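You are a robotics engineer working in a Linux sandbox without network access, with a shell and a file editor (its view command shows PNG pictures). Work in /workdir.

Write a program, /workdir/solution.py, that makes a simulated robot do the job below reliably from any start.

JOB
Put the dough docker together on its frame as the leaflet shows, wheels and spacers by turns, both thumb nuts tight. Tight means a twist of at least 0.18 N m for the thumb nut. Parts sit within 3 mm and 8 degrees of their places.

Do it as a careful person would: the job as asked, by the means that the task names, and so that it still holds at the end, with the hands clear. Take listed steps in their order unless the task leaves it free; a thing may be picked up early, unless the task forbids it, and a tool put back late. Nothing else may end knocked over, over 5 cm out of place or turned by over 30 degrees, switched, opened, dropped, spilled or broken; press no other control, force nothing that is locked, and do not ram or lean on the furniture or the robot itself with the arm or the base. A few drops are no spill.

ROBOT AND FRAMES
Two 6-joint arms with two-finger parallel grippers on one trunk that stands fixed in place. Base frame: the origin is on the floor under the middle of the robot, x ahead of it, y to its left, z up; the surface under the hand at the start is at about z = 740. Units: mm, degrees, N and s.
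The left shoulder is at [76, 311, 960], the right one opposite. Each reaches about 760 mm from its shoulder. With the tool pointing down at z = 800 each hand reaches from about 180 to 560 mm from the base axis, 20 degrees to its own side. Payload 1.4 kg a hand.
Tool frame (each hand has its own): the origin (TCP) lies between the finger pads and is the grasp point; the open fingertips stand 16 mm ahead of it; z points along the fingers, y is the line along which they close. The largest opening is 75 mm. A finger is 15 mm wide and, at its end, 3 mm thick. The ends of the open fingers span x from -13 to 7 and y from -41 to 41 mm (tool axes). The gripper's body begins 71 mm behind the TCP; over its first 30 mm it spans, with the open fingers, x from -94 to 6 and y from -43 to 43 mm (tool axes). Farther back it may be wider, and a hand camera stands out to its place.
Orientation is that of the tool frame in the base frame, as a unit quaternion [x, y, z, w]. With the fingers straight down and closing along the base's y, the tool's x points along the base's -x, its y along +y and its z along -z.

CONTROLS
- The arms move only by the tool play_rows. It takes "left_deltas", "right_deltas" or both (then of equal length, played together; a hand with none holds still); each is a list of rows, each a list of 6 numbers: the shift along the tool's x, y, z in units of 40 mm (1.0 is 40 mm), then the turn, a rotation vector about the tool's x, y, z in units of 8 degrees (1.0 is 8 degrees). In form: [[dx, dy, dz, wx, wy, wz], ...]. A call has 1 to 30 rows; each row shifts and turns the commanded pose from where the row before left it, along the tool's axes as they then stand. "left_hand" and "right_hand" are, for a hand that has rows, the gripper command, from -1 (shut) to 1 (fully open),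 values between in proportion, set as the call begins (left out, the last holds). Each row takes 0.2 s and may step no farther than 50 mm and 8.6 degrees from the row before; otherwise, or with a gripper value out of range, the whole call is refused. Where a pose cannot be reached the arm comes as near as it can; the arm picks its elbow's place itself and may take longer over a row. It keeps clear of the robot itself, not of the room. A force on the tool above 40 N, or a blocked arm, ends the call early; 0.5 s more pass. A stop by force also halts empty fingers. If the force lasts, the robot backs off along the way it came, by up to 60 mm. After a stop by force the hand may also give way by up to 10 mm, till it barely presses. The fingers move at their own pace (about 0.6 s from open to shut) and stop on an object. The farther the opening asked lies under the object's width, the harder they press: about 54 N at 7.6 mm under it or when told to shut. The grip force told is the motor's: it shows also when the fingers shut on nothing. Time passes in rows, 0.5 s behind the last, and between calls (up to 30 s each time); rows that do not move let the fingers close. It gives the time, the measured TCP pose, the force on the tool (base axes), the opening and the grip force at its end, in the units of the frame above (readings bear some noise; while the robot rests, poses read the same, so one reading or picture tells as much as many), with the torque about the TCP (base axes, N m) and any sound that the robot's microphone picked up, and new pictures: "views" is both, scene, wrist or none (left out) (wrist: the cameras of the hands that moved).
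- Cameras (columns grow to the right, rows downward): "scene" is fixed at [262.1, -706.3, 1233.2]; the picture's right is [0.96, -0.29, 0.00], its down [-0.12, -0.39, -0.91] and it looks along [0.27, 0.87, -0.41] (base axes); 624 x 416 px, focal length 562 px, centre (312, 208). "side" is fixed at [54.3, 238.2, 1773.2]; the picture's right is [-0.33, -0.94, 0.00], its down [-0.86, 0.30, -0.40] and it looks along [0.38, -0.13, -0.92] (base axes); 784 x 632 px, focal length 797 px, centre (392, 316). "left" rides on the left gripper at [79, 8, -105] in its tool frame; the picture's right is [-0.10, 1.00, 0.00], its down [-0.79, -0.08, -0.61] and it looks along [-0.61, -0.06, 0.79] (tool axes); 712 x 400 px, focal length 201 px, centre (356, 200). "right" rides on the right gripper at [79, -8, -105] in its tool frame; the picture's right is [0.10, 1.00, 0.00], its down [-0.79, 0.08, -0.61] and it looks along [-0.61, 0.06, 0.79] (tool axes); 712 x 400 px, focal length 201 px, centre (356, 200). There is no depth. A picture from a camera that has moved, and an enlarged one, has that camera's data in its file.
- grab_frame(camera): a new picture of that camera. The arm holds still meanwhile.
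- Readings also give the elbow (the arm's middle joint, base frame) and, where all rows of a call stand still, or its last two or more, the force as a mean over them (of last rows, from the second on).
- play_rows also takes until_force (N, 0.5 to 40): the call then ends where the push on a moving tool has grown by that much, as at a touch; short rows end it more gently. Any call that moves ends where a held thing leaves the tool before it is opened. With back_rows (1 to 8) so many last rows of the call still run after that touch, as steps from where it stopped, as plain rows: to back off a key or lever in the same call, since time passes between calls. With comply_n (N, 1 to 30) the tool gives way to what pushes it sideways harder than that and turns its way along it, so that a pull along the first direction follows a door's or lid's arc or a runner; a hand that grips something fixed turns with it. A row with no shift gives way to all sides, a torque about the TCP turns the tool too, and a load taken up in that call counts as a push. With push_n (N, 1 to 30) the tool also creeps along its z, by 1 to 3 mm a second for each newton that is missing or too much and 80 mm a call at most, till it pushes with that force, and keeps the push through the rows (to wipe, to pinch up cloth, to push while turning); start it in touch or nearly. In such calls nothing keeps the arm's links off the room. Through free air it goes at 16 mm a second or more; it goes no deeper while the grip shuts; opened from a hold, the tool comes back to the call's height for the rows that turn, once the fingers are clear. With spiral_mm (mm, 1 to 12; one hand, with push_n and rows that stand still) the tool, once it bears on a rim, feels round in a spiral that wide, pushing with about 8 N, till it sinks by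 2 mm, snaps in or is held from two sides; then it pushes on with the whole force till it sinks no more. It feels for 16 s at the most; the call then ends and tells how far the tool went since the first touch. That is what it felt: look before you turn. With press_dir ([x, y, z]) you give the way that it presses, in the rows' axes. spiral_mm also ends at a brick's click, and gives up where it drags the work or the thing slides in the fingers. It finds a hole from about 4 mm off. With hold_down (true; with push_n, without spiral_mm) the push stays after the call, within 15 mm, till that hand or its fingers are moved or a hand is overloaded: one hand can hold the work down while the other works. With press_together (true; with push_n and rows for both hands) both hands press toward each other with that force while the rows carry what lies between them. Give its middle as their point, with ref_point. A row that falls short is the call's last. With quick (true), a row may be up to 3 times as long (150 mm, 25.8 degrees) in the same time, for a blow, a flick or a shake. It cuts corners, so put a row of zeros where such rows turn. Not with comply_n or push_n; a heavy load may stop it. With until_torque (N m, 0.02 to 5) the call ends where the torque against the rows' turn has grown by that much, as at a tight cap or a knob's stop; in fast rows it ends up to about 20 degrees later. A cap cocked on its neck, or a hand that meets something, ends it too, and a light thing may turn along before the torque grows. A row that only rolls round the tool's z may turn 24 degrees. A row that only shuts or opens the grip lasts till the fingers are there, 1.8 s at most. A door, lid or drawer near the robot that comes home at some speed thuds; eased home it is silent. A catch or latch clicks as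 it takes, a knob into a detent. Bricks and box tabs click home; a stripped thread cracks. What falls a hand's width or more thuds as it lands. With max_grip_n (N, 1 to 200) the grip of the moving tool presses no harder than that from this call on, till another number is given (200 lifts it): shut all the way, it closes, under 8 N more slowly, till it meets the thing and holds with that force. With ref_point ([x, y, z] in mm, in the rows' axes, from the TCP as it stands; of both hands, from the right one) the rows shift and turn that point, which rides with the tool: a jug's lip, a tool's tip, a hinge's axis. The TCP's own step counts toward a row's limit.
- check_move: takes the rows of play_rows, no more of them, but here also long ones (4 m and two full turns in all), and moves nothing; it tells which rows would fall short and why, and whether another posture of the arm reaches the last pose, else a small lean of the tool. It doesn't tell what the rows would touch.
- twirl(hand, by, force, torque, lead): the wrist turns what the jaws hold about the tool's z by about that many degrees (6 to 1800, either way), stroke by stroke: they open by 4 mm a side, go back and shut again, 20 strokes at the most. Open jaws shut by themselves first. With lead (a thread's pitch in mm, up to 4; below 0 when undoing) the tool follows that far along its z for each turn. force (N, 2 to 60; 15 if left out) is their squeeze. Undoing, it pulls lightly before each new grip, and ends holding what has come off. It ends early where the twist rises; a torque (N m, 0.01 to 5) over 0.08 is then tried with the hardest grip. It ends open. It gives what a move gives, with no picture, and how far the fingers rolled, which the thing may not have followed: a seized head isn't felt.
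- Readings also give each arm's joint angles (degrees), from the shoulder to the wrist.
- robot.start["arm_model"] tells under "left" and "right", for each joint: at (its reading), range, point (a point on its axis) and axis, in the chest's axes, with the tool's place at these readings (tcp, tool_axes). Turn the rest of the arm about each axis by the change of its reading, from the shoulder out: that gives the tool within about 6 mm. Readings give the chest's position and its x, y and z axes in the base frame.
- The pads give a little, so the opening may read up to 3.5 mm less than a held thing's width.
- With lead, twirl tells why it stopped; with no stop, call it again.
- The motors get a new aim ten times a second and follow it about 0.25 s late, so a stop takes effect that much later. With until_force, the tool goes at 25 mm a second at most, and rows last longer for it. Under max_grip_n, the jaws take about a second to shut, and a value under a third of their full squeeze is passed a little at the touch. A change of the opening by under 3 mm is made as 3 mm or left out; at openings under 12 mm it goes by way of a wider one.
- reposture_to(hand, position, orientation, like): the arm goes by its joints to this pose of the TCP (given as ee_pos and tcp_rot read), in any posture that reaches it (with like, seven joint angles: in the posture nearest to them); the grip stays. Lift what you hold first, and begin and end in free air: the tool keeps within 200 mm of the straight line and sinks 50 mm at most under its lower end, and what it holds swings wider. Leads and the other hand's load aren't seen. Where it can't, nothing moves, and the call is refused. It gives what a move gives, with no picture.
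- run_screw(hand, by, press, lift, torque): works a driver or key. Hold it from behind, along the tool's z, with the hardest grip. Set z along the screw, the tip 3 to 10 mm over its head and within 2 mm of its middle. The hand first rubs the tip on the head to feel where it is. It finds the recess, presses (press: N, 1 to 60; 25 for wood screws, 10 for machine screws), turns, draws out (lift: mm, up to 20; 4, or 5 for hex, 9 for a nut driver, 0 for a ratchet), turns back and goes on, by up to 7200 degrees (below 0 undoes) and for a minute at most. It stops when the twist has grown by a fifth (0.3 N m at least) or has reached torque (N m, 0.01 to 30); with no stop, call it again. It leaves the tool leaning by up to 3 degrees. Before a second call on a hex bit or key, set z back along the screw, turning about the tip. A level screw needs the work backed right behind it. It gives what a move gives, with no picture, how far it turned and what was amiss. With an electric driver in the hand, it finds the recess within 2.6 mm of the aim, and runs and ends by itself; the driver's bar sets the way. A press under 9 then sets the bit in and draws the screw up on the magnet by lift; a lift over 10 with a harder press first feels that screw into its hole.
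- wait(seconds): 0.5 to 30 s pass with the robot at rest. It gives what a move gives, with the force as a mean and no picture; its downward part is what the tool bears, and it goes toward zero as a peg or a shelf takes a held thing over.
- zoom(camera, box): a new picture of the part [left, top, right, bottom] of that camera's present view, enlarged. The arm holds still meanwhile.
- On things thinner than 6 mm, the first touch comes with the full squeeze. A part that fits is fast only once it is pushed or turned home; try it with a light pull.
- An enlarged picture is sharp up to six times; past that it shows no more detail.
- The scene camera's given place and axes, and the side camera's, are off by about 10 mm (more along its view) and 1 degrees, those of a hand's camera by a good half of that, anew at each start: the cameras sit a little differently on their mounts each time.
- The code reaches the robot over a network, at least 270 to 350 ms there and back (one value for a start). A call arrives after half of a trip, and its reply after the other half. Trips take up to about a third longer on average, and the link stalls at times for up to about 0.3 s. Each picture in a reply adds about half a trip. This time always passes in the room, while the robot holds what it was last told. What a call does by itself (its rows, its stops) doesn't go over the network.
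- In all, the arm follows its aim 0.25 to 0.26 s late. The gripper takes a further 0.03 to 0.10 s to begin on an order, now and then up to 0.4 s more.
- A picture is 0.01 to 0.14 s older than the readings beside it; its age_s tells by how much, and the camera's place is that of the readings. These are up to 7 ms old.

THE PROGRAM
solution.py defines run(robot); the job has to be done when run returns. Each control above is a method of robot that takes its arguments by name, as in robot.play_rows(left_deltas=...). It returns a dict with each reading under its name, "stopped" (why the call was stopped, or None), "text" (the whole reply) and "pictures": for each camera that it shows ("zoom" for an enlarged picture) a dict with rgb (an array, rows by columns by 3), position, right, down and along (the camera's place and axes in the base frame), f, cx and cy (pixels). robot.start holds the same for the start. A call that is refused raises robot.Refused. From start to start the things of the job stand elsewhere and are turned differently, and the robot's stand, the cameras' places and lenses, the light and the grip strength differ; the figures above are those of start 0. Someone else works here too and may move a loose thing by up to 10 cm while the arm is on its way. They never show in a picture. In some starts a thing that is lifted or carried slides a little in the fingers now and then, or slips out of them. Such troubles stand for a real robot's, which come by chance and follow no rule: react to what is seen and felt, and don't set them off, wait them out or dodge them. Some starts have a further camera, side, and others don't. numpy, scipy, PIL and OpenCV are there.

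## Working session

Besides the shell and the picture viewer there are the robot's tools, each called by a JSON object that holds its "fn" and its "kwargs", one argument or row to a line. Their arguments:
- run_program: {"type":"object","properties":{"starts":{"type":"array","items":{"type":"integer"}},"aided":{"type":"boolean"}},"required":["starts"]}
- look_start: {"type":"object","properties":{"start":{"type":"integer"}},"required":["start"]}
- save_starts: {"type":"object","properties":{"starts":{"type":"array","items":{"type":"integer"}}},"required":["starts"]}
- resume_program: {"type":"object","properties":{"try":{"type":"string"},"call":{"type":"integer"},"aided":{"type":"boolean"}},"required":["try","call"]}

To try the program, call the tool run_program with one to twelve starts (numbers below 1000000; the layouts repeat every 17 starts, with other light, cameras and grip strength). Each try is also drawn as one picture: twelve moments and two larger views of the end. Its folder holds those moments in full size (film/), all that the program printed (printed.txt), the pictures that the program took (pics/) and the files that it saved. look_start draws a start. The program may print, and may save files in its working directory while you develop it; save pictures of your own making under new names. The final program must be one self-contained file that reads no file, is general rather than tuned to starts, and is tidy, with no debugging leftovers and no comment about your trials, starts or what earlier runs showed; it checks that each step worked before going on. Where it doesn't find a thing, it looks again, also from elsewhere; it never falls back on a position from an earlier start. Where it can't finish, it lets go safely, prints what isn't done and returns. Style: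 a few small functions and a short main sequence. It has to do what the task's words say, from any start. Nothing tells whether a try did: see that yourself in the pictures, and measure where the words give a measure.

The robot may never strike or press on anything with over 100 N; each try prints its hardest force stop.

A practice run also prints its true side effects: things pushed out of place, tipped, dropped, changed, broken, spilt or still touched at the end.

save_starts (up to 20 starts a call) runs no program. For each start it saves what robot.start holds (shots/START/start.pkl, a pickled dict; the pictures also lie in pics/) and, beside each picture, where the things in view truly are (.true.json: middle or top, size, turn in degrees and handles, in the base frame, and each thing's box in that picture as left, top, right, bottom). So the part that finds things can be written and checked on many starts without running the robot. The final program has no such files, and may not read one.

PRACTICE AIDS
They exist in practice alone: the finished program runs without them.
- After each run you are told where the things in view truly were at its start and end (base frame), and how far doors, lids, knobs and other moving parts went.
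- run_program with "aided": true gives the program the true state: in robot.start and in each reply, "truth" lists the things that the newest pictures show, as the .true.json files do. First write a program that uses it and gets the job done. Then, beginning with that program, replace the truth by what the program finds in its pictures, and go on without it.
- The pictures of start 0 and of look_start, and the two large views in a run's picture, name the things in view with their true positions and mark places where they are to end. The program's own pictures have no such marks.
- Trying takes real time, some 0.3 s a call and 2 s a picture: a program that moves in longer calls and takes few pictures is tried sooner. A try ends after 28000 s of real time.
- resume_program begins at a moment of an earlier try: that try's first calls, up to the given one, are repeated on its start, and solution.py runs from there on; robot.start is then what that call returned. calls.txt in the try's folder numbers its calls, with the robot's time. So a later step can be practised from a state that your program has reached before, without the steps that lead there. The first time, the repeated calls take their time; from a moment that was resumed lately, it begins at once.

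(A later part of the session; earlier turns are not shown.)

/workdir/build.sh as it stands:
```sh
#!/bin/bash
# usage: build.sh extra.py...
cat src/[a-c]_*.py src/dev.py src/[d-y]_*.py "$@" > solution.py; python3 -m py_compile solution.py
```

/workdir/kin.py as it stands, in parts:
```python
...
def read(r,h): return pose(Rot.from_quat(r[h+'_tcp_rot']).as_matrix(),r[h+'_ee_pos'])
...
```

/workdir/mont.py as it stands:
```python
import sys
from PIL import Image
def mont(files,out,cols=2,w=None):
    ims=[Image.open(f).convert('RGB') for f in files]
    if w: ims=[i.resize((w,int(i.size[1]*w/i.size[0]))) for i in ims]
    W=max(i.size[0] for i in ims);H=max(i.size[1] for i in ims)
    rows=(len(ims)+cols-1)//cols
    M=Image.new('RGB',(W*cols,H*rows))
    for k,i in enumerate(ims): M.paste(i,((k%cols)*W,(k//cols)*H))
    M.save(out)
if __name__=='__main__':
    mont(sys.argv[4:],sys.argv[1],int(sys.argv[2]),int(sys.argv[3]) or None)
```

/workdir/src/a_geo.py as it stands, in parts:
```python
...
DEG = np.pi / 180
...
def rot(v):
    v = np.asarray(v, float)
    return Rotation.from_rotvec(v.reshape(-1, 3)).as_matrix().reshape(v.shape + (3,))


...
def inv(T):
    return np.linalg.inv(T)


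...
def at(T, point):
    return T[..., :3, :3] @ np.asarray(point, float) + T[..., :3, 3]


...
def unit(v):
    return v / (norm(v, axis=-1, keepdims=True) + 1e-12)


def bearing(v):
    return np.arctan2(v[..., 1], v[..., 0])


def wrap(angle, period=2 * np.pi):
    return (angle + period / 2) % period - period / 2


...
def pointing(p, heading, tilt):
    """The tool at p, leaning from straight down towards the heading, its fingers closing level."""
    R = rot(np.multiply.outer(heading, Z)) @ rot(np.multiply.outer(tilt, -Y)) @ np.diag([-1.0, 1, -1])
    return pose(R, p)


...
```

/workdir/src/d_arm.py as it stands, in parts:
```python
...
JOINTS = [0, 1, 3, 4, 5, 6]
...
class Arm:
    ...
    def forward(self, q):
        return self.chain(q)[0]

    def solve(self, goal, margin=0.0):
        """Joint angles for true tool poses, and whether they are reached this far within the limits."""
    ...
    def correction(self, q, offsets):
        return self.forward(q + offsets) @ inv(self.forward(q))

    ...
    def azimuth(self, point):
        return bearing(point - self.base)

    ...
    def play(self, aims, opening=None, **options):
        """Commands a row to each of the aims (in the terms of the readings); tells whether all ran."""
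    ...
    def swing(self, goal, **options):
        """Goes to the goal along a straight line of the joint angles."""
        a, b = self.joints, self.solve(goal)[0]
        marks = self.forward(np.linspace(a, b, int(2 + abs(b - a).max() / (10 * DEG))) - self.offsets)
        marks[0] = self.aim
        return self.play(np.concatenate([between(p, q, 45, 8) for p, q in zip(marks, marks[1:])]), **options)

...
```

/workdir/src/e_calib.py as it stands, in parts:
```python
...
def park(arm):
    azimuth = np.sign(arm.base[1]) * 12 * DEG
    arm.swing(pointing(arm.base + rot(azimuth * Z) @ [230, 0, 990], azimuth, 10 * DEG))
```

```bash
cd /workdir && cat src/a_geo.py src/b_fit.py src/c_models.py
```

```text
"""Puts the dough docker together: wheels and spacers by turns, handle, side plate, two thumb nuts.

Everything is measured with the hand cameras. Outline models of the parts are fitted to the
pictures, and views of the frame's wooden nest calibrate each arm's joint offsets.
Units are mm and radians; a pose is a 4 x 4 matrix, and most helpers also take stacks of them.
"""
import cv2
import numpy as np
from numpy.linalg import norm
from scipy import ndimage
from scipy.optimize import least_squares
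from scipy.spatial.transform import Rotation

DEG = np.pi / 180
X, Y, Z = np.eye(3)
TABLE = 740.0
NEST_HEIGHT = 19.0
ROD_Y, POST_Y, ROD_TOP = 26.0, -26.0, 107.0     # in the nest's axes, from the middle of its top


class Trouble(Exception):
    """A step did not work; it may be tried again."""


# ---------------------------------------------------------------- poses

def rot(v):
    v = np.asarray(v, float)
    return Rotation.from_rotvec(v.reshape(-1, 3)).as_matrix().reshape(v.shape + (3,))


def rotvec(R):
    return Rotation.from_matrix(R.reshape(-1, 3, 3)).as_rotvec().reshape(R.shape[:-1])


def pose(R=np.eye(3), p=(0, 0, 0)):
    R, p = np.asarray(R, float), np.asarray(p, float)
    T = np.zeros(np.broadcast_shapes(R.shape[:-2], p.shape[:-1]) + (4, 4))
    T[..., :3, :3], T[..., :3, 3], T[..., 3, 3] = R, p, 1
    return T


def inv(T):
    return np.linalg.inv(T)


def apply(T, points):
    """Points (n x 3) as seen from outside the pose T."""
    return np.asarray(points, float) @ np.swapaxes(T[..., :3, :3], -1, -2) + T[..., None, :3, 3]


def at(T, point):
    return T[..., :3, :3] @ np.asarray(point, float) + T[..., :3, 3]


def shifted(T, by):
    return pose(p=by) @ T


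def turned(T, v, about):
    R = rot(v)
    return pose(R, about - R @ about) @ T


def twist(T):
    return np.concatenate([T[..., :3, 3], rotvec(T[..., :3, :3])], -1)


def untwist(x):
    return pose(rot(x[..., 3:]), x[..., :3])


def unit(v):
    return v / (norm(v, axis=-1, keepdims=True) + 1e-12)


def bearing(v):
    return np.arctan2(v[..., 1], v[..., 0])


def wrap(angle, period=2 * np.pi):
    return (angle + period / 2) % period - period / 2


def turn_onto(a, b):
    """Rotation vector of the shortest turn from direction a to direction b."""
    axis = np.cross(a, b)
    return unit(axis) * np.arctan2(norm(axis), a @ b)


def pointing(p, heading, tilt):
    """The tool at p, leaning from straight down towards the heading, its fingers closing level."""
    R = rot(np.multiply.outer(heading, Z)) @ rot(np.multiply.outer(tilt, -Y)) @ np.diag([-1.0, 1, -1])
    return pose(R, p)


def between(A, B, mm, deg):
    """Poses on the straight way from A (left out) to B, in steps of at most that size."""
    v, d = rotvec(A[:3, :3].T @ B[:3, :3]), B[:3, 3] - A[:3, 3]
    n = int(max(1, np.ceil(norm(d) / mm), np.ceil(norm(v) / DEG / deg)))
    s = np.arange(1, n + 1)[:, None] / n
    return pose(A[:3, :3] @ rot(v * s), A[:3, 3] + d * s)


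# ---------------------------------------------------------------- fitting outlines to pictures

# Weights on the logarithm of red, green and blue that are larger inside a thing than beside it.
WOOD, STEEL, GREEN = (1, 0, -1), (-1, 0, 1), (-0.6, 1, -0.4)
LIGHT, DARK, ANY = (0.33, 0.33, 0.33), (-0.33, -0.33, -0.33), (0, 0, 0)


class Picture:
    def __init__(self, shot):
        self.rgb = shot['rgb'][..., :3].astype(np.float32)
        self.f, self.centre = shot['f'], np.array([shot['cx'], shot['cy']]) - 0.5
        self.size = np.array(self.rgb.shape[1::-1])
        axes = np.array([shot['right'], shot['down'], shot['along']]).T
        self.read_pose = pose(Rotation.from_matrix(axes).as_matrix(), shot['position'])

    def project(self, points):
        return self.f * points[..., :2] / np.maximum(points[..., 2:], 1) + self.centre

    def inside(self, pixels, margin=0):
        return ((pixels >= margin) & (pixels <= self.size - 1 - margin)).all(-1)

    def sample(self, pixels):
        grid = pixels.reshape(len(pixels), -1, 2).astype(np.float32)
        colours = cv2.remap(self.rgb, grid, None, cv2.INTER_LINEAR, borderMode=cv2.BORDER_REPLICATE)
        return colours.reshape(pixels.shape[:-1] + (3,))


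# An outline has a row for each sample: its place, its direction, the way outwards and the tone inside.

def line(a, b, out, tone, step=3.0):
    a, b = np.array(a, float), np.array(b, float)
    n = max(2, int(norm(b - a) / step))
    places = a + np.outer((np.arange(n) + 0.5) / n, b - a)
    return np.c_[places, np.tile(np.r_[unit(b - a), out, tone], (n, 1))]


def circle(centre, radius, tone, n=48):
    angle = np.arange(n) * 2 * np.pi / n
    out = np.c_[np.cos(angle), np.sin(angle), 0 * angle]
    return np.c_[centre + radius * out, np.cross(Z, out), out, np.tile(tone, (n, 1))]


def flanks(a, b, radii, eye, tone, step=3.0):
    """The two silhouette lines of a cylinder or slim cone from a to b."""
    a, b = np.array(a, float), np.array(b, float)
    ra, rb = np.broadcast_to(radii, 2)
    axis = unit(b - a)
    along = (eye - a) @ axis
    view = eye - a - along * axis
    cos = np.clip((ra + (rb - ra) * along / norm(b - a)) / norm(view), -1, 1)
    outs = [cos * unit(view) + s * np.sqrt(1 - cos ** 2) * np.cross(axis, unit(view)) for s in (-1, 1)]
    return np.vstack([line(a + ra * o, b + rb * o, o, tone, step) for o in outs])


def box(low, high, eye, tone, inner=None, step=3.0):
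    """The silhouette of a box and, with a tone for them, the edges between its visible faces."""
    ends = np.array([low, high], float)
    seen = np.array([eye < ends[0], eye > ends[1]])
    rows = [np.zeros((0, 12))]
    for k, a, b in np.ndindex(3, 2, 2):
        i, j = (k + 1) % 3, (k + 2) % 3
        faces = int(seen[a, i]) + int(seen[b, j])
        if faces == 1 or (faces == 2 and inner is not None):
            edge, out = ends.copy(), np.zeros(3)
            edge[:, i], edge[:, j], out[i], out[j] = ends[a, i], ends[b, j], 2 * a - 1, 2 * b - 1
            rows.append(line(*edge, out, tone if faces == 1 else inner, step))
    return np.vstack(rows)


def contour(picture, T, outline):
    """Pixels and outward normals of an outline whose pose in the camera is T."""
    points = apply(T, outline[:, :3])
    pixels = picture.project(points)
    along = picture.project(points + 0.1 * outline[:, 3:6] @ T[:3, :3].T) - pixels
    out = picture.project(points + 0.1 * outline[:, 6:9] @ T[:3, :3].T) - pixels
    normals = unit(np.c_[along[:, 1], -along[:, 0]])
    return pixels, normals * np.where((normals * out).sum(1) < 0, -1, 1)[:, None]


def find_edges(picture, pixels, normals, tones, reach):
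    """For each sample, how far along its normal the best edge of the right tone lies, and its weight."""
    k = np.arange(-reach - 3, reach + 4.0)
    base = pixels[:, None] + k[:, None] * normals[:, None]
    across = np.c_[-normals[:, 1], normals[:, 0]][:, None]
    profile = sum(picture.sample(base + a * across) for a in (-1, 0, 1)) / 3
    slope = norm(profile[:, 2:] - profile[:, :-2], axis=2)[:, 1:-1]
    tone = (np.log(profile + 8) * tones[:, None]).sum(2)
    drop = (tone[:, :-6] + tone[:, 1:-5] - tone[:, 6:] - tone[:, 5:-1]) / 2
    right_tone = np.where(tones.any(1)[:, None], np.clip(drop / 0.25, 0, 1), 1)
    middle = slope[:, 1:-1]
    strength = middle / (middle + 12) * right_tone * (middle >= slope[:, :-2]) * (middle >= slope[:, 2:])
    best = np.argmax(strength * np.exp(-0.5 * (k[3:-3] / (0.9 * reach)) ** 2), 1)
    rows = np.arange(len(pixels))
    a, b, c = (slope[rows, best + i] for i in range(3))
    offset = k[3:-3][best] + np.clip(0.5 * (a - c) / np.minimum(a - 2 * b + c, -1e-3), -0.5, 0.5)
    return offset, np.clip((strength[rows, best] - 0.2) / 0.4, 0, 1)


def fit(model, picture, T, sigma, reaches=(16, 11, 7, 5, 3, 3)):
    """Refines the pose T of a model in the camera; sigma tells how far it may be off, in its own axes.

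    Returns the pose, the share of the outline that was found, and the pose's information matrix.
    """
    start, prior = T, np.diag(1 / np.square(sigma))
    for reach in reaches:
        outline = model(inv(T)[:3, 3])
        pixels, normals = contour(picture, T, outline)
        seen = picture.inside(pixels, 4)
        if seen.sum() < 12:
            return start, 0.0, prior
        outline, pixels, normals = outline[seen], pixels[seen], normals[seen]
        offset, found = find_edges(picture, pixels, normals, outline[:, 9:], reach)
        edges = pixels + offset[:, None] * normals
        for step in range(5):
            points = apply(T, outline[:, :3])
            miss = ((edges - picture.project(points)) * normals).sum(1)
            pull = np.c_[normals, -(normals * points[:, :2]).sum(1) / points[:, 2]]
            pull = pull * picture.f / points[:, 2:] @ T[:3, :3]
            jacobian = np.c_[pull, np.cross(outline[:, :3], pull)]
            scale = max(0.7, 0.5 * reach * 0.7 ** step) if reach > 3 else 0.7
            weight = found / (1 + (miss / scale) ** 2) ** 2 / (2 * scale) ** 2
            information = jacobian.T @ (jacobian * weight[:, None]) + prior
            T = T @ untwist(np.linalg.solve(
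                information, jacobian.T @ (weight * miss) + prior @ twist(inv(T) @ start)))
    return T, float(np.mean((found > 0.3) & (abs(miss) < 1.5))), information


def slide(model, picture, T, reach):
    """Swings a pose about the camera, by up to reach pixels, to where the model's tones match best."""
    outline = model(inv(T)[:3, 3])
    outline = outline[outline[:, 9:].any(1)]
    outline = outline[::1 + len(outline) // 200]
    pixels, normals = contour(picture, T, outline)
    step = max(1.0, reach / 20)
    k = np.arange(-reach, reach + 1, step)
    shifts = np.stack(np.meshgrid(k, k), -1).reshape(-1, 2)
    places, gap = pixels[:, None] + shifts, max(3, 1.5 * step) * normals[:, None]
    contrast = np.log(picture.sample(places - gap) + 8) - np.log(picture.sample(places + gap) + 8)
    match = np.clip((contrast * outline[:, None, 9:]).sum(2) / 0.3, -1, 1) * picture.inside(places)
    middle = np.clip(pixels, 0, picture.size).mean(0) - picture.centre
    moved = middle + shifts[np.argmax(match.mean(0))]
    return pose(rot(turn_onto(np.r_[middle, picture.f], np.r_[moved, picture.f]))) @ T


# ---------------------------------------------------------------- outlines of the things

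def nest_outline(eye):
    rows = []
    for s in (-1, 1):
        x, tone = (40.3 * s, LIGHT) if s * eye[0] > 40 else (39.4 * s, WOOD)
        rows.append(line([x, -70, 0], [x, 70, 0], s * X, tone))
        y, tone = (71.0 * s, LIGHT) if s * eye[1] > 71 else (70.8 * s, WOOD)
        rows.append(line([-39, y, 0], [39, y, 0], s * Y, tone))
        rows.append(line([13.3 * s, -39, 0], [13.3 * s, 39, 0], s * X, STEEL))
        rows.append(line([-13, 39.9 * s, 0], [13, 39.9 * s, 0], s * Y, STEEL))
    post = box([-4, POST_Y - 4, 2], [4, POST_Y + 4, 86], eye, ANY)
    rod = flanks([0, ROD_Y, 4], [0, ROD_Y, 92], 3.95, eye, ANY)
    return np.vstack(rows + [post[abs(post[:, 5]) > 0.9], rod])


def finger_outline(opening):
    rows = []
    for s in (-1, 1):
        def place(x, thickness, z):
            return x, s * (opening / 2 + thickness), z
        rows += [line(place(5.06, 0.8, 13.6), place(5.06, 2.2, 13.6), X + Z, DARK, 0.3),
                 line(place(5.0, 3.49, 10), place(5.29, 7.62, -13.7), s * Y, DARK, 1.5),
                 line(place(5.29, 7.62, -13.7), place(5.6, 16.34, -35), s * Y, DARK, 1.5),
                 line(place(-7.86, 0, 13.17), place(-40.66, 1.47, -25), -s * Y, DARK, 2)]
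    return np.vstack(rows)
```

```bash
cd /workdir && cat src/d_arm.py src/e_calib.py src/dev.py exp3.py
```

```text
# ---------------------------------------------------------------- an arm

JOINTS = [0, 1, 3, 4, 5, 6]
ELBOW_LEAST = 24 * DEG      # the arm is all but straight there


class Arm:
    """One arm with its camera. Poses are true ones: the readings corrected by the calibration."""

    def __init__(self, robot, side):
        self.robot, self.side = robot, side
        start, model = robot.start, robot.start['arm_model'][side]
        chest = pose(np.array(start['chest axes']).T, start['chest position'])
        self.zero = np.array(model['at'])[JOINTS] * DEG
        self.limits = np.array(model['range'])[JOINTS].T * DEG
        self.limits[0, 2] = ELBOW_LEAST
        self.points = apply(chest, np.array(model['point'])[JOINTS])
        self.axes = unit(np.array(model['axis'])[JOINTS] @ chest[:3, :3].T)
        self.base = self.points[0] * [1, 1, 0]
        self.home = chest @ pose(Rotation.from_matrix(np.array(model['tool_axes']).T).as_matrix(), model['tcp'])
        self.offsets = np.zeros(6)
        self.take(start)
        self.aim = self.read_pose
        self.lens = Picture(start['pictures'][side])
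        self.nominal_mount = inv(self.read_pose) @ self.lens.read_pose
        self.mount = self.nominal_mount

    def take(self, reply):
        self.reply = reply
        self.read_pose = pose(Rotation.from_quat(reply[self.side + '_tcp_rot']).as_matrix(),
                              reply[self.side + '_ee_pos'])
        self.read_joints = np.array(reply[self.side + '_joint angles'])[JOINTS] * DEG
        self.opening = reply[self.side + '_grip_width']

    # kinematics

    def chain(self, q):
        """The tool's pose at the joint angles q, and a point on each joint's axis with its direction."""
        T, points, axes = np.eye(4), [], []
        turns = rot((q - self.zero)[..., None] * self.axes)
        for k, (point, axis) in enumerate(zip(self.points, self.axes)):
            T = T @ pose(turns[..., k, :, :], point - turns[..., k, :, :] @ point)
            points.append(at(T, point))
            axes.append(T[..., :3, :3] @ axis)
        return T @ self.home, np.stack(points, -2), np.stack(axes, -2)

    def forward(self, q):
        return self.chain(q)[0]

    def solve(self, goal, margin=0.0):
        """Joint angles for true tool poses, and whether they are reached this far within the limits."""
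        low, high = self.limits + self.offsets + np.array([[margin], [-margin]])
        q = np.zeros(goal.shape[:-2] + (6,)) + np.array([0, 20, 90, 30, 90, 0]) * DEG
        turn = bearing(at(goal, [-44, 0, -167]) - self.base) - bearing(self.points[3] - self.base)
        q[..., 0] = self.zero[0] + wrap(turn) * self.axes[0, 2]
        for _ in range(30):
            T, points, axes = self.chain(q)
            miss = np.concatenate([goal[..., :3, 3] - T[..., :3, 3],
                                   200 * rotvec(goal[..., :3, :3] @ np.swapaxes(T[..., :3, :3], -1, -2))], -1)
            size = norm(miss, axis=-1)
            if size.max() < 0.01:
                break
            J = np.concatenate([np.cross(axes, T[..., None, :3, 3] - points), 200 * axes], -1)
            damped = J @ np.swapaxes(J, -1, -2) + np.eye(6) * (1 + 10 * size[..., None, None])
            step = np.linalg.solve(damped, J @ miss[..., None])[..., 0]
            q = np.clip(q + step / np.maximum(1, abs(step).max(-1, keepdims=True) / 0.5), low, high)
        return q, size < 0.3

    def correction(self, q, offsets):
        return self.forward(q + offsets) @ inv(self.forward(q))

    @property
    def joints(self):
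        return self.read_joints + self.offsets

    @property
    def pose(self):
        return self.correction(self.read_joints, self.offsets) @ self.read_pose

    def as_read(self, goal):
        """What the readings would be with the tool at these true poses."""
        return self.correction(self.solve(goal)[0], -self.offsets) @ goal

    def azimuth(self, point):
        return bearing(point - self.base)

    # motion

    def play(self, aims, opening=None, **options):
        """Commands a row to each of the aims (in the terms of the readings); tells whether all ran."""
        if opening is not None:
            options[self.side + '_hand'] = float(np.clip(opening / 37.5 - 1, -1, 1))
        for first in range(0, len(aims), 30):
            part = np.asarray(aims[first:first + 30])
            steps = twist(inv(np.concatenate([[self.aim], part[:-1]])) @ part)
            rows = steps / np.repeat([40, 8 * DEG], 3)
            self.take(self.robot.play_rows(**{self.side + '_deltas': rows.tolist()}, **options))
            if self.reply['stopped']:
                self.aim = self.read_pose
                return False
            self.aim = part[-1]
        return True

    def move(self, goal, mm=30, deg=6, **options):
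        return self.play(between(self.aim, self.as_read(goal), mm, deg), **options)

    def nudge(self, goal, mm=10, **options):
        """Shifts the aim by what the tool still lacks, which works against the joints' friction."""
        now = self.pose
        aim = pose(self.aim[:3, :3] @ now[:3, :3].T @ goal[:3, :3], self.aim[:3, 3])
        aim[:3, 3] += self.as_read(goal)[:3, 3] - self.as_read(now)[:3, 3]
        return self.play(between(self.aim, aim, mm, 4), **options)

    def settle(self, goal, within=0.5, tries=4):
        for _ in range(tries):
            if norm(self.pose[:3, 3] - goal[:3, 3]) < within:
                break
            self.nudge(goal)

    def swing(self, goal, **options):
        """Goes to the goal along a straight line of the joint angles."""
        a, b = self.joints, self.solve(goal)[0]
        marks = self.forward(np.linspace(a, b, int(2 + abs(b - a).max() / (10 * DEG))) - self.offsets)
        marks[0] = self.aim
        return self.play(np.concatenate([between(p, q, 45, 8) for p, q in zip(marks, marks[1:])]), **options)

    def grip(self, opening, rows=3, **options):
        self.play([self.aim] * rows, opening, **options)

    # seeing

    @property
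    def camera(self):
        return self.pose @ self.mount

    def look(self, points):
        """A picture enlarged on these points, with the camera's true pose."""
        pixels = self.lens.project(apply(inv(self.camera), points))
        pixels = np.clip(pixels, 0, self.lens.size)
        size = self.lens.size * np.clip((np.ptp(pixels, axis=0) / self.lens.size).max(), 1 / 6, 1)
        corner = np.clip((pixels.min(0) + pixels.max(0) - size) / 2, 0, self.lens.size - size)
        reply = self.robot.zoom(camera=self.side, box=np.r_[corner, corner + size].tolist())
        picture = Picture(reply['pictures']['zoom'])
        picture.joints = self.read_joints
        picture.pose = self.true_camera(picture, self.offsets, self.mount)
        return picture

    def true_camera(self, picture, offsets, mount):
        return self.correction(picture.joints, offsets) @ picture.read_pose @ inv(self.nominal_mount) @ mount


def corners(T, half):
    return apply(T, (np.array(list(np.ndindex(2, 2, 2))) * 2 - 1) * np.asarray(half, float))


# ---------------------------------------------------------------- calibration

# Views of the nest: towards it and sideways (mm), height above it, heading and tilt (degrees).
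CALIBRATION_VIEWS = [(-130, 0, 200, 0, 20), (-140, 90, 150, -35, 22), (-150, 0, 80, 0, 18), (-190, 0, 130, 0, 42),
                     (-140, -90, 150, 35, 22), (-80, -40, 170, 0, 24), (-130, 40, 120, 10, 35)]


def sight_nest(arm, nest, doubt):
    """A picture with the nest's pose in it, or None; doubt is how far off it may look (radians)."""
    picture = arm.look(corners(shifted(nest, 10 * Z), np.array([45, 75, 25]) + 150 * doubt))
    T = slide(nest_outline, picture, inv(picture.pose) @ nest, picture.f * doubt)
    for reaches in ((20, 14, 9, 5), (9, 5, 3, 3)):
        T, share, information = fit(nest_outline, picture, T, [30, 30, 30, 0.2, 0.2, 0.2], reaches)
    return (arm, picture, T, information) if share > 0.6 else None


def sight_fingers(arm):
    """The camera's mount, from the outline of the open fingers."""
    picture = arm.look(corners(pose(p=arm.pose[:3, 3] - 8 * arm.pose[:3, 2]), 0) + np.array(
        [[s * 58, t * 30] for s in (-1, 1) for t in (-1, 1)] * 2) @ arm.camera[:3, :2].T)
    outline = finger_outline(arm.opening)
    T = slide(lambda eye: outline, picture, inv(arm.nominal_mount), 0.08 * picture.f)
    T = pose(inv(arm.nominal_mount)[:3, :3], T[:3, 3])
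    T, share, _ = fit(lambda eye: outline, picture, T, [8, 8, 8, 0.008, 0.008, 0.008], (20, 14, 9, 5, 3, 3))
    return T if share > 0.6 else None


def adjust(arms, nest, sightings, fingers):
    """Finds the joint offsets, the cameras' mounts and the nest's place that agree best with all views."""
    slack = np.diag(np.repeat([0.7, 0.15 * DEG], 3) ** 2)
    scales = [np.linalg.cholesky(inv(inv(information) + slack)).T for *_, information in sightings]

    def unpack(x):
        place = shifted(nest @ pose(rot(x[2] * Z)), [x[0], x[1], 0])
        return place, {arm: (part[:6], arm.nominal_mount @ untwist(part[6:]))
                       for arm, part in zip(arms, x[3:].reshape(-1, 12))}

    def misfit(x):
        place, own = unpack(x)
        views = [scale @ twist(inv(T) @ inv(arm.true_camera(picture, *own[arm])) @ place)
                 for (arm, picture, T, _), scale in zip(sightings, scales)]
        tips = [twist(inv(T) @ inv(own[arm][1])) / np.repeat([0.15, 0.01], 3) for arm, T in fingers]
        return np.concatenate(views + tips + [x / spread])

    spread = np.r_[50, 50, 0.1, np.tile(np.repeat([0.02, 0.04, 5, 0.01], [1, 5, 3, 3]), len(arms))]
    result = least_squares(misfit, 0 * spread, x_scale=spread, loss='soft_l1', f_scale=2, max_nfev=15)
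    place, own = unpack(result.x)
    for arm in arms:
        arm.offsets, arm.mount = own[arm]
    DBG('calib', result.x[:3], [np.degrees(a.offsets) for a in arms], 'rms', result.fun[:6 * len(sightings)].std())
    return place


def calibrate(arms, nest):
    """Looks at the nest from several sides with each arm; returns its exact place."""
    sightings, fingers = [], []
    for arm in arms:
        azimuth = arm.azimuth(nest[:3, 3])
        own = []
        for ahead, aside, up, heading, tilt in CALIBRATION_VIEWS:
            spot = nest[:3, 3] + rot(azimuth * Z) @ [ahead, aside, up]
            arm.swing(pointing(spot, azimuth + heading * DEG, tilt * DEG), opening=75)
            if arm not in dict(fingers) and (T := sight_fingers(arm)) is not None:
                fingers.append((arm, T))
            if sighting := sight_nest(arm, nest, 0.05 if own else 0.17):
                own.append(sighting)
                if len(own) == 1:
                    nest = adjust(arms, nest, sightings + own, fingers)
        if len(own) < 4 or arm not in dict(fingers):
            raise Trouble(f'the {arm.side} arm could not be calibrated')
        sightings += own
        nest = adjust(arms, nest, sightings, fingers)
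        park(arm)
    return nest


def park(arm):
    azimuth = np.sign(arm.base[1]) * 12 * DEG
    arm.swing(pointing(arm.base + rot(azimuth * Z) @ [230, 0, 990], azimuth, 10 * DEG))


import pickle,time
from PIL import Image
np.set_printoptions(precision=2,suppress=True,linewidth=200)
def DBG(*a): print(*[('%.2f'%x if isinstance(x,(float,np.floating)) else x) for x in a])
def truth(robot,word,reply=None):
    return [t for t in (reply or robot.start)['truth'] if word in t['name']]
def fixed_zoom(robot,cam,c,half,name=None):
    p=Picture(robot.start['pictures'][cam]);u=p.project(apply(inv(p.read_pose),corners(pose(p=c),half)))
    size=p.size*np.clip((np.ptp(u,axis=0)/p.size).max(),1/6,1);k=np.clip((u.min(0)+u.max(0)-size)/2,0,p.size-size)
    r=robot.zoom(camera=cam,box=np.r_[k,k+size].tolist())
    if name:Image.fromarray(r['pictures']['zoom']['rgb']).save(name+'.png')
    return r
def draw(pic,T,model,scale=1,im=None,col=(255,0,255)):
    if im is None: im=cv2.resize(pic.rgb.astype(np.uint8),None,fx=scale,fy=scale,interpolation=cv2.INTER_CUBIC)
    u,n=contour(pic,T,model(inv(T)[:3,3]))
    for p in u[pic.inside(u)]:cv2.circle(im,tuple(np.round(((p+.5)*scale-.5)*16).astype(int)),10,col,-1,cv2.LINE_AA,4)
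    return im
def save(pic,name): Image.fromarray(pic if isinstance(pic,np.ndarray) else pic.rgb.astype(np.uint8)).save(name+'.png')
def keep(pic): 
    d=dict(pic.__dict__);d['rgb']=pic.rgb.astype(np.uint8);return d
def revive(d):
    p=Picture.__new__(Picture);p.__dict__.update(d);p.rgb=d['rgb'].astype(np.float32);return p
def dump_state(arms,nest,name='state.pkl'):
    pickle.dump(dict(nest=nest,arms={a.side:{k:(keep(v) if k=='lens' else v) for k,v in a.__dict__.items() if k not in('robot','reply')} for a in arms}),open(name,'wb'))
def run(robot):
    F=np.array(truth(robot,'frame')[0]['centre'])
    arms=[Arm(robot,h) for h in('left','right')]
    for a in arms:park(a)
    t=time.time()
    nest=calibrate(arms,pose(p=[F[0]+10,F[1]-10,759]))
    DBG('nest',twist(nest),'t',time.time()-t,[twist(inv(a.nominal_mount)@a.mount) for a in arms])
    dump_state(arms,nest)
    # repeatability: same pose from different directions
    a=arms[1];az=a.azimuth(nest[:3,3]);G=pointing(nest[:3,3]+rot(az*Z)@[-110,0,130],az,30*DEG)
    a.swing(G)
    for d in [X,-X,Y,-Y,Z,-Z]:
        a.move(turned(shifted(G,12*d),d*5*DEG,G[:3,3]));a.move(G);a.settle(G)
        _,p,T,_=sight_nest(a,nest,.03)
        DBG(d,'miss',a.pose[:3,3]-G[:3,3],'tip',at(p.pose@T,[0,26,107])-at(nest,[0,26,107]),np.degrees(twist(inv(nest)@p.pose@T)[3:]))
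    # push on the post with shut fingers
    post=at(nest,[0,POST_Y,80]);G=pointing(post-[32,0,0],0,60*DEG)
    a.swing(shifted(G,[-30,0,60]),opening=0);a.move(G);a.settle(G)
    fixed_zoom(robot,'scene',post,60,'s0');fixed_zoom(robot,'side',post-30*Z,60,'t0')
    for i in range(9):
        a.move(shifted(G,[4+3*i,0,0]),mm=2)
        DBG(i,a.pose[:3,3]-post,a.reply['right_ft_force'],a.reply['stopped'])
    fixed_zoom(robot,'scene',post,60,'s1');fixed_zoom(robot,'side',post-30*Z,60,'t1')
    a.move(G)
    fixed_zoom(robot,'scene',post,60,'s2');fixed_zoom(robot,'side',post-30*Z,60,'t2')
```

```bash
cd /workdir && rm -f nest.pkl nest2.pkl && python3 mont.py a.png 3 1800 runs/005_start2/s0.png runs/005_start2/s1.png runs/005_start2/s2.png runs/005_start2/t0.png runs/005_start2/t1.png runs/005_start2/t2.png runs/005_start11/s0.png runs/005_start11/s1.png runs/005_start11/s2.png; cat runs/005_start2/printed.txt | head -60; ls start0/pics shots/0/pics
```

```text
calib [-6.62 14.1   0.02] [array([ 0.09,  0.4 ,  0.17, -0.05,  0.7 , -0.52]), array([0., 0., 0., 0., 0., 0.])] rms 0.01
calib [-1.26 -3.02 -0.02] [array([-0.06,  0.6 , -0.18, -0.02, -0.11, -1.57]), array([0., 0., 0., 0., 0., 0.])] rms 0.90
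calib [-1.32 -1.62 -0.  ] [array([ 0.14,  0.6 , -0.18, -0.02, -0.12, -1.62]), array([ 0.24,  0.09,  0.49, -0.48,  0.54, -3.05])] rms 0.85
calib [-0.79 -1.31  0.  ] [array([ 0.32,  0.64, -0.22, -0.02, -0.1 , -1.39]), array([-0.01, -0.03,  0.64, -0.45,  0.23, -3.44])] rms 0.83
nest [507.01 -61.84 759.     0.     0.     0.  ] t 44.90 [array([-0.88,  0.87,  3.5 ,  0.  ,  0.  ,  0.01]), array([ 3.1 , -4.94,  1.84, -0.  ,  0.  , -0.01])]
[1. 0. 0.] miss [ 0.23 -0.07  1.95] tip [ 0.63 -0.94  0.14] [ 0.03  0.01 -0.13]
[-1. -0. -0.] miss [0.62 0.47 0.34] tip [ 0.93 -1.1   0.51] [ 0.04 -0.02 -0.19]
[0. 1. 0.] miss [0.25 0.   0.86] tip [-0.05  0.24  0.4 ] [ 0.05  0.04 -0.05]
[-0. -1. -0.] miss [-1.4  -0.31 -3.22] tip [ 0.88 -1.41  0.16] [-0.05  0.08 -0.21]
[0. 0. 1.] miss [-0.16 -0.04 -0.33] tip [-0.19  0.57  0.31] [-0.04  0.02  0.01]
[-0. -0. -1.] miss [-0.68 -0.2  -0.16] tip [ 0.76 -1.15  0.2 ] [ 0.03  0.05 -0.21]
0 [-31.6    0.34  -0.43] [-0.3, -0.3, 0.0] None
1 [-27.13   0.79   2.29] [-1.4, 0.3, -0.1] None
2 [-25.1    0.06   2.32] [-1.4, -1.1, 0.9] None
3 [-20.62   0.19   1.7 ] [0.9, 1.6, -1.1] None
4 [-18.72  -0.42   1.59] [-2.4, -1.4, 0.3] None
5 [-16.93  -0.9    1.09] [-2.2, 0.0, 0.4] None
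6 [-11.71  -0.18   1.38] [-2.1, -1.2, -0.4] None
7 [-8.02  1.15  2.33] [-1.7, -1.3, -0.3] None
8 [-5.63  0.49  1.33] [-3.3, -2.1, 2.1] None
shots/0/pics:
000_left.json
000_left.png
000_left.true.json
000_right.json
000_right.png
000_right.true.json
000_scene.json
000_scene.png
000_scene.true.json
000_side.json
000_side.png
000_side.true.json

start0/pics:
000_left.json
000_left.png
000_right.json
000_right.png
000_scene.json
000_scene.png
000_side.json
000_side.png
```

View /workdir/a.png

```text
read_image /workdir/a.png failed: ret.returncode=1, ret.stderr=b'convert: the picture is 5400x4353 pixels; each side may be at most 4096\n'
```

View /workdir/start0/pics/000_side.png

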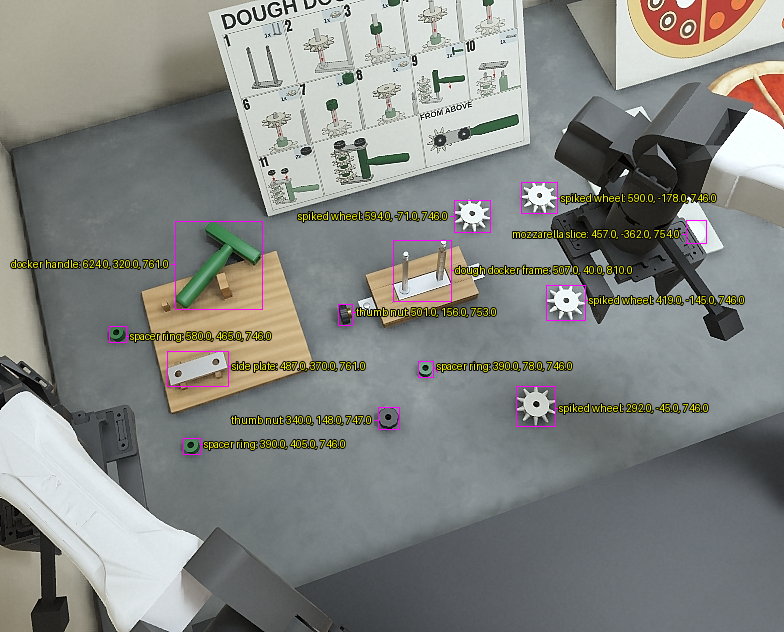

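```bash
cd /workdir && python3 mont.py a.png 3 600 runs/005_start2/s0.png runs/005_start2/s1.png runs/005_start2/s2.png runs/005_start2/t0.png runs/005_start2/t1.png runs/005_start2/t2.png runs/005_start11/s0.png runs/005_start11/s1.png runs/005_start11/s2.png
```

```text
(no output)
```

View /workdir/a.png

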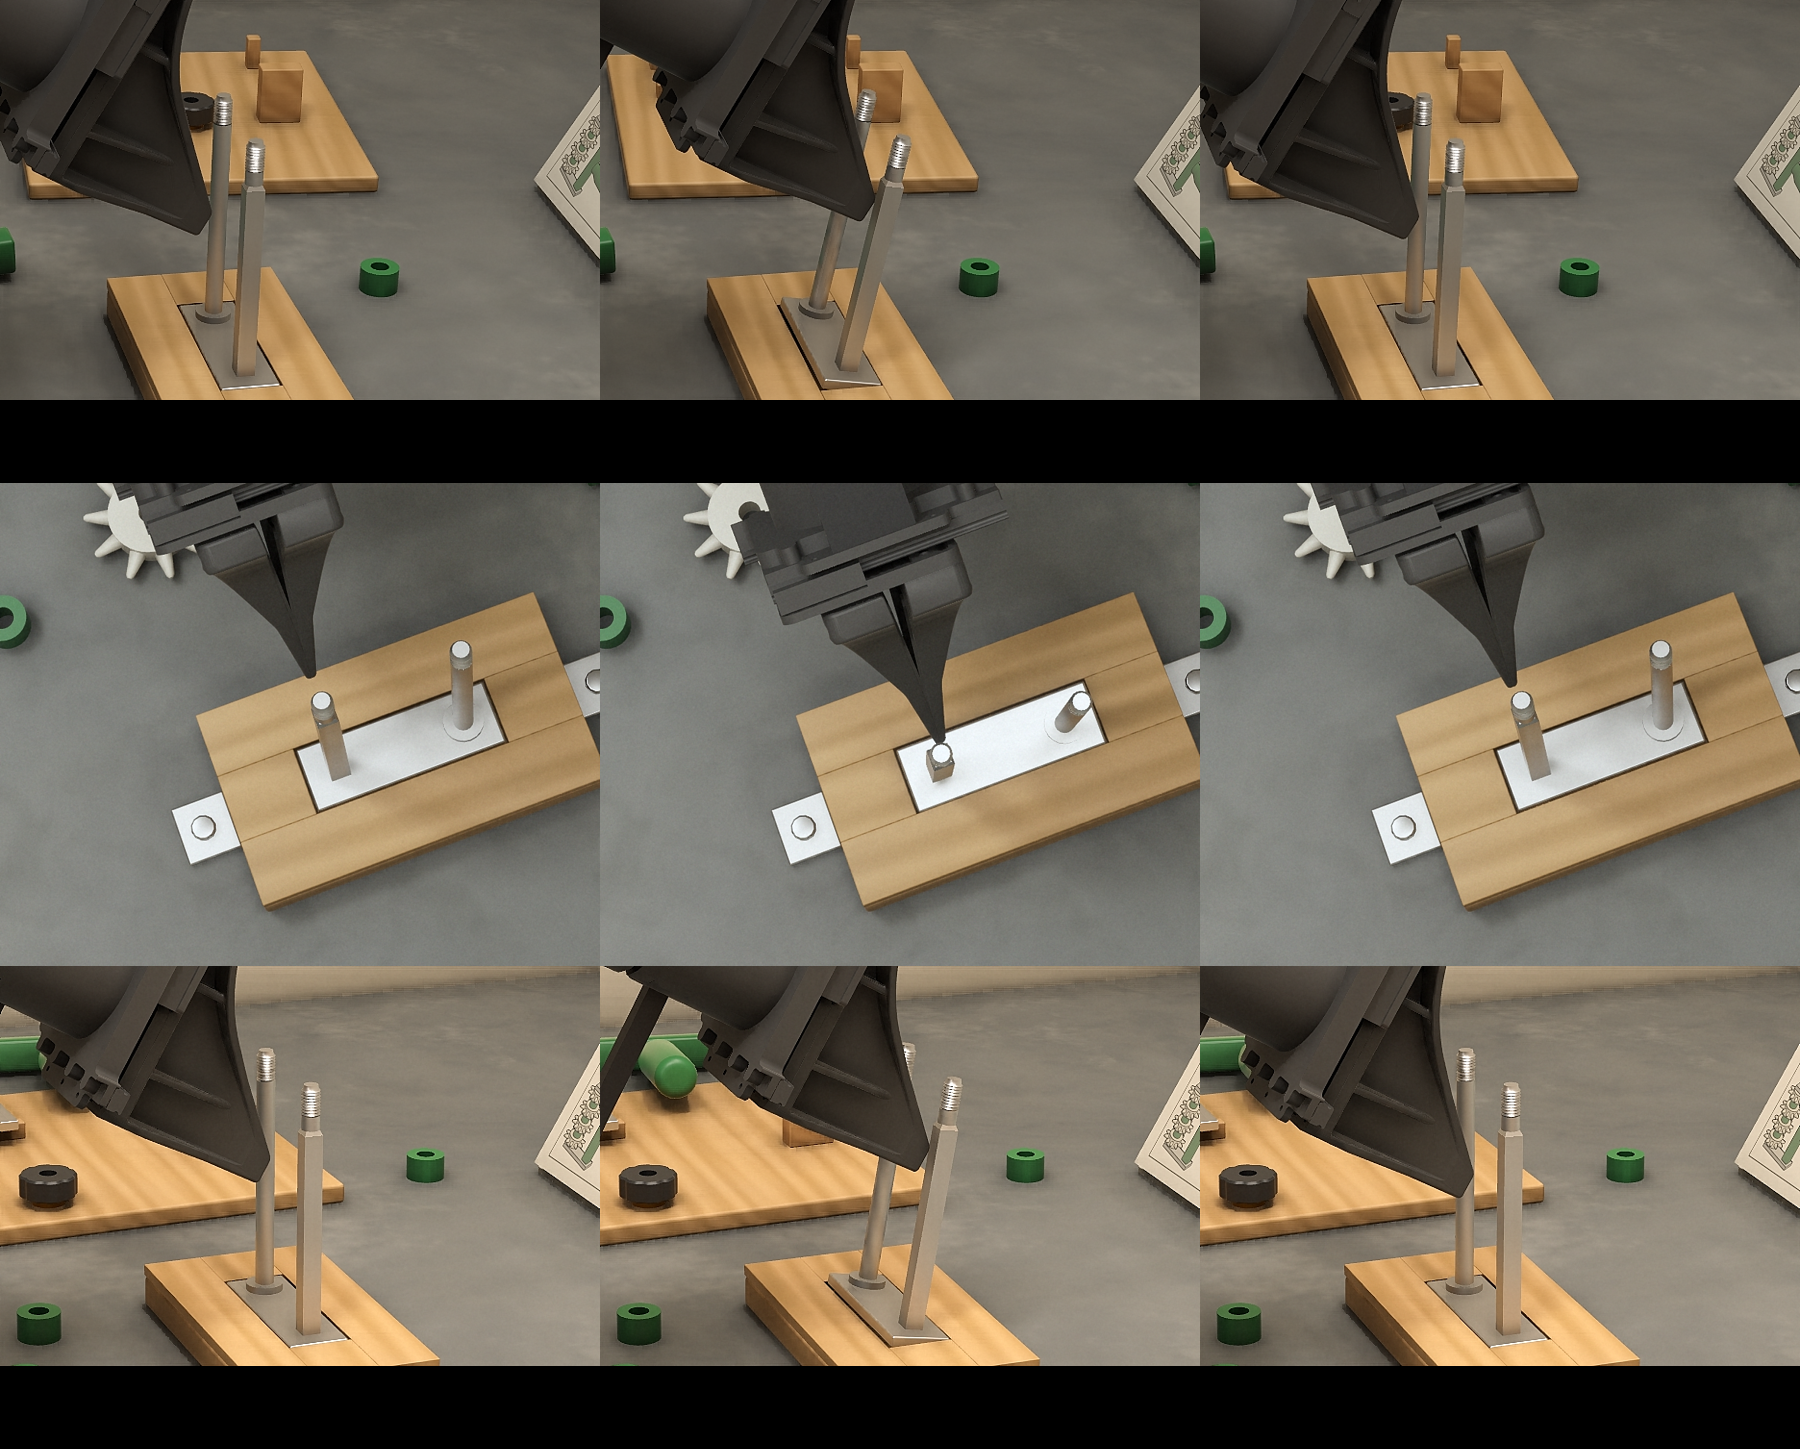

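```bash
cd /workdir
python3 -c "
import pickle,numpy as np
np.set_printoptions(precision=4,suppress=True,linewidth=200)
for s in (0,5):
  st=pickle.load(open(f'shots/{s}/start.pkl','rb'))
  for h in ('left','right')[:2-(s>0)]:
    m=st['arm_model'][h]
    for k,v in m.items(): print(h,k,np.array(v).tolist())
  print(st['chest position'],st['chest axes'],st['left_ee_pos'],st['left_tcp_rot'],st['left_joint angles'])
print([k for k in st])
"
```

```text
left at [-34.97, 4.84, 0.0, 96.32, 78.1, 90.58, -34.86]
left range [[-148.0, 173.0], [-88.0, 118.0], [0.0, 0.0], [2.0, 175.0], [-88.0, 88.0], [2.0, 178.0], [-118.0, 118.0]]
left point [[60.0, 300.0, -40.9], [76.4, 311.4, 0.0], [76.4, 311.4, 0.0], [94.7, 324.2, 263.1], [301.1, 468.6, 274.5], [334.3, 491.8, 201.1], [302.1, 469.7, 165.2]]
left axis [[0.0, 0.0, -1.0], [-0.5731, 0.8195, 0.0], [0.0, 0.0, 0.0], [-0.5731, 0.8195, 0.0], [-0.5731, 0.8195, 0.0], [0.8194, 0.5731, 0.013], [-0.0048, -0.0158, 0.9999]]
left slides [False, False, False, False, False, False, False]
left tcp [258.7, 471.7, 34.0]
left tool_axes [[-1.0, -0.0019, -0.0048], [-0.002, 0.9999, 0.0158], [0.0048, 0.0158, -0.9999]]
right at [31.37, 16.46, 0.0, 82.47, 81.11, 90.26, 31.14]
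right range [[-148.0, 173.0], [-88.0, 118.0], [0.0, 0.0], [2.0, 175.0], [-88.0, 88.0], [2.0, 178.0], [-118.0, 118.0]]
right point [[60.0, -300.0, -40.9], [77.1, -289.6, 0.0], [77.1, -289.6, 0.0], [140.9, -250.6, 253.2], [355.5, -119.8, 274.4], [389.2, -99.3, 200.4], [355.6, -120.0, 165.1]]
right axis [[0.0, 0.0, 1.0], [-0.5206, 0.8538, 0.0], [0.0, 0.0, 0.0], [-0.5206, 0.8538, 0.0], [-0.5206, 0.8538, 0.0], [-0.8538, -0.5206, 0.0007], [0.0018, -0.0043, -1.0]]
right slides [False, False, False, False, False, False, False]
right tcp [311.8, -120.7, 34.0]
right tool_axes [[-1.0, -0.004, -0.0018], [-0.004, 1.0, -0.0043], [0.0018, -0.0043, -1.0]]
[0.0, 0.1, 960.0] [[1.0, 0.0004, 0.0], [-0.0004, 1.0, 0.0], [0.0, 0.0, 1.0]] [258.5, 471.9, 994.0] [-0.001, 1.0, 0.008, 0.003] [-35.0, 4.8, 0.0, 96.3, 78.1, 90.6, -34.9]
left at [44.83, 18.74, 0.0, 79.12, 81.88, 90.14, 44.67]
left range [[-148.0, 173.0], [-88.0, 118.0], [0.0, 0.0], [2.0, 175.0], [-88.0, 88.0], [2.0, 178.0], [-118.0, 118.0]]
left point [[60.0, 300.0, -40.9], [74.2, 285.9, 0.0], [74.2, 285.9, 0.0], [134.3, 226.1, 250.0], [312.3, 49.2, 275.9], [340.5, 21.1, 202.1], [312.7, 48.9, 166.6]]
left axis [[0.0, 0.0, -1.0], [0.705, 0.7092, 0.0], [0.0, 0.0, 0.0], [0.705, 0.7092, 0.0], [0.705, 0.7092, 0.0], [0.7092, -0.705, 0.0046], [-0.0049, 0.0015, 1.0]]
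left slides [False, False, False, False, False, False, False]
left tcp [269.3, 48.8, 35.4]
left tool_axes [[-1.0, 0.0028, -0.0049], [0.0028, 1.0, -0.0015], [0.0049, -0.0015, -1.0]]
[0.0, 0.2, 960.1] [[1.0, 0.0, 0.0], [0.0, 1.0, 0.0], [0.0, 0.0, 1.0]] [269.1, 48.8, 995.5] [0.002, 1.0, -0.001, 0.003] [44.8, 18.7, 0.0, 79.1, 81.9, 90.1, 44.7]
['stopped', 'text', 'time', 'left_ee_pos', 'left_tcp_rot', 'left_ft_force', 'left_wrist_torque', 'left_grip_width', 'left_grasp_force', 'left_joint angles', 'left_elbow', 'right_ee_pos', 'right_tcp_rot', 'right_ft_force', 'right_wrist_torque', 'right_grip_width', 'right_grasp_force', 'right_joint angles', 'right_elbow', 'chest position', 'chest axes', 'pictures', 'arm_model']
```

```bash
cd /workdir && python3 - <<'E'
import re
s=open('src/d_arm.py').read()
a=s.index("    def solve(self, goal, margin=0.0):")
b=s.index("    def azimuth(self, point):")
new='''    def angles(self, goal):
        """The joint angles for tool poses; the arm is stretched out where they are too far away."""
        wrist = at(goal, self.wrist) - self.base
        out = unit(wrist * [1, 1, 0])
        way = np.exp(1j * np.angle(in_plane(goal[..., :3, 2], out)))
        upper, fore, last = abs(self.links)
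        span = in_plane(wrist, out) - last * way - self.shoulder
        cos = (upper ** 2 + abs(span) ** 2 - fore ** 2) / (2 * upper * abs(span))
        elbow = upper * span / abs(span) * np.exp(-1j * np.arccos(np.clip(cos, -1, 1)))
        pitches = np.angle(np.stack([elbow, span - elbow, way], -1) / self.links)
        swivel = (bearing(out) - bearing(self.out)) * self.axes[0, 2]
        arm = rot(swivel[..., None] * self.axes[0]) @ rot(pitches[..., 2:] * self.axes[1])
        rest = np.swapaxes(arm, -1, -2) @ goal[..., :3, :3] @ self.home[:3, :3].T
        yaw = angle_about(self.axes[4], self.axes[5], rest @ self.axes[5])
        roll = angle_about(self.axes[5], self.axes[4] @ rest, self.axes[4])
        turns = np.concatenate([swivel[..., None], np.diff(pitches, prepend=0), np.stack([yaw, roll], -1)], -1)
        middle = self.limits.mean(0)
        return middle + wrap(self.zero + turns - middle)

    def room(self, goal):
        """How far the joints stay from their limits at these true poses; below zero is out of reach."""
        q = self.angles(goal) - self.offsets
        return np.minimum(q - self.limits[0], self.limits[1] - q).min(-1)

    @property
    def joints(self):
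        return self.read_joints + self.offsets

    @property
    def pose(self):
        return self.forward(self.joints)

    def as_read(self, goal):
        """What the readings would be with the tool at these true poses."""
        return self.forward(self.angles(goal) - self.offsets)

'''
s=s[:a]+new+s[b:]
s=s.replace("""        self.offsets = np.zeros(6)
""","""        wrist = self.points[4] + (self.points[5] - self.points[4]) @ self.axes[4] * self.axes[4]
        self.wrist, self.out = at(inv(self.home), wrist), np.cross(self.axes[1], Z)
        corners = in_plane(np.vstack([self.points[1:4], wrist]) - self.base, self.out)
        self.shoulder, self.links = corners[0], np.diff(corners)
        self.offsets = np.zeros(6)
""")
s=s.replace("self.read_joints = np.array(reply[self.side + '_joint angles'])[JOINTS] * DEG","self.read_joints = self.angles(self.read_pose)")
s=s.replace("self.solve(goal)[0]","self.angles(goal)")
s=s.replace("return self.correction(picture.joints, offsets) @ picture.read_pose @ inv(self.nominal_mount) @ mount","return self.forward(picture.joints + offsets) @ mount")
s=s.replace("""class Arm:""","""def in_plane(v, out):
    \"\"\"Vectors in an arm's upright plane, as complex numbers: height + outwards * i.\"\"\"
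    return v[..., 2] + 1j * (v * out).sum(-1)


class Arm:""")
open('src/d_arm.py','w').write(s)
g=open('src/a_geo.py').read()
g=g.replace('''def turn_onto(a, b):''','''def angle_about(axis, a, b):
    """The turn about an axis that takes direction a towards direction b."""
    return np.arctan2(np.cross(a, b) @ axis, (a * b).sum(-1) - (a @ axis) * (b @ axis))


def turn_onto(a, b):''')
open('src/a_geo.py','w').write(g)
E
cat > t_ik.py <<'E'
class R: pass
def run(robot):pass
if __name__=='__main__':
    for s in (0,5):
        r=R();r.start=pickle.load(open(f'shots/{s}/start.pkl','rb'))
        for h in('left','right'):
            a=Arm(r,h)
            print(np.degrees(a.read_joints),r.start[h+'_joint angles'],a.wrist,a.shoulder,abs(a.links))
            q=np.random.uniform([-60,-10,40,-70,30,-110],[60,80,150,70,150,110],(20000,6))*DEG
            T=a.forward(q);t=time.time();q2=a.angles(T);t=time.time()-t
            ok=(at(T,a.wrist)-a.base)[:,0]>50
            e=abs(np.degrees(q2-q))[ok];print(t,np.percentile(e,[50,99],axis=0))
            print(np.percentile(norm((a.forward(q2)-T)[ok,:3,3],axis=1),[50,99]))
E
./build.sh t_ik.py && python3 solution.py
```

```text
[-34.98   4.78  96.37  78.07  90.55 -34.89] [-35.0, 4.8, 0.0, 96.3, 78.1, 90.6, -34.9] [ -44.02   -0.   -166.4 ] (960+19.972903322515805j) [264.05 252.16  73.92]
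0.01215052604675293 [[0.   0.   0.01 0.03 0.   0.01]
 [0.02 0.01 0.03 0.05 0.01 0.03]]
[0.07 0.09]
[31.36 16.39 82.56 81.12 90.25 31.04] [31.4, 16.5, 0.0, 82.5, 81.1, 90.3, 31.1] [ -44.03   -0.02 -166.35] (960+20.014233609661286j) [264.01 252.21  73.97]
0.013225078582763672 [[0.01 0.01 0.01 0.05 0.   0.02]
 [0.02 0.02 0.05 0.07 0.01 0.05]]
[0.12 0.16]
[44.9  18.68 79.18 81.8  90.16 44.67] [44.8, 18.7, 0.0, 79.1, 81.9, 90.1, 44.7] [ -44.02    0.   -166.3 ] (960.1+20.011243658490635j) [263.98 252.29  73.98]
0.013389825820922852 [[0.   0.   0.01 0.01 0.   0.  ]
 [0.02 0.01 0.03 0.02 0.01 0.02]]
[0.04 0.05]
[15.22 12.46 87.52 80.01 89.64 15.22] [15.3, 12.5, 0.0, 87.5, 80.0, 89.7, 15.3] [ -44.01    0.08 -166.26] (960.1+20.014493701801566j) [264.01 252.3   74.  ]
0.01287078857421875 [[0.   0.01 0.01 0.04 0.   0.02]
 [0.01 0.03 0.06 0.07 0.01 0.04]]
[0.08 0.14]
```

```bash
cd /workdir && cat > exp4.py <<'E'
def run(robot):
    rng=np.random.default_rng(1)
    log=[]
    a=Arm(robot,'right');l=Arm(robot,'left');park(l);park(a)
    def go(q,n=1,tag=''):
        q0=a.angles(a.aim)
        a.play(a.forward(np.linspace(q0,q,n+1)[1:]))
        log.append((tag,q.copy(),a.read_joints.copy(),a.reply['right_ft_force'],a.reply['time']))
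    for k,G in enumerate([pointing([507,-34,930],30*DEG,35*DEG),pointing([400,-200,830],40*DEG,30*DEG)]):
        a.swing(G);q=a.angles(G)
        for s,n in ((1,14),(-1,20),(1,20))[:3-k]:
            for i in range(n):
                q=q+s*0.1*DEG;go(q,tag=f'ramp{k}')
        for i in range(3): go(q,tag=f'still{k}')
        q0=q.copy()
        for i in range(40):
            q=q0+rng.normal(size=6)*DEG*(0.5 if i%2 else 1.2);go(q,n=(3 if i<20 else 10),tag=f'rand{k}')
    pickle.dump(log,open('log.pkl','wb'))
E
./build.sh exp4.py
```

```text
(no output)
```

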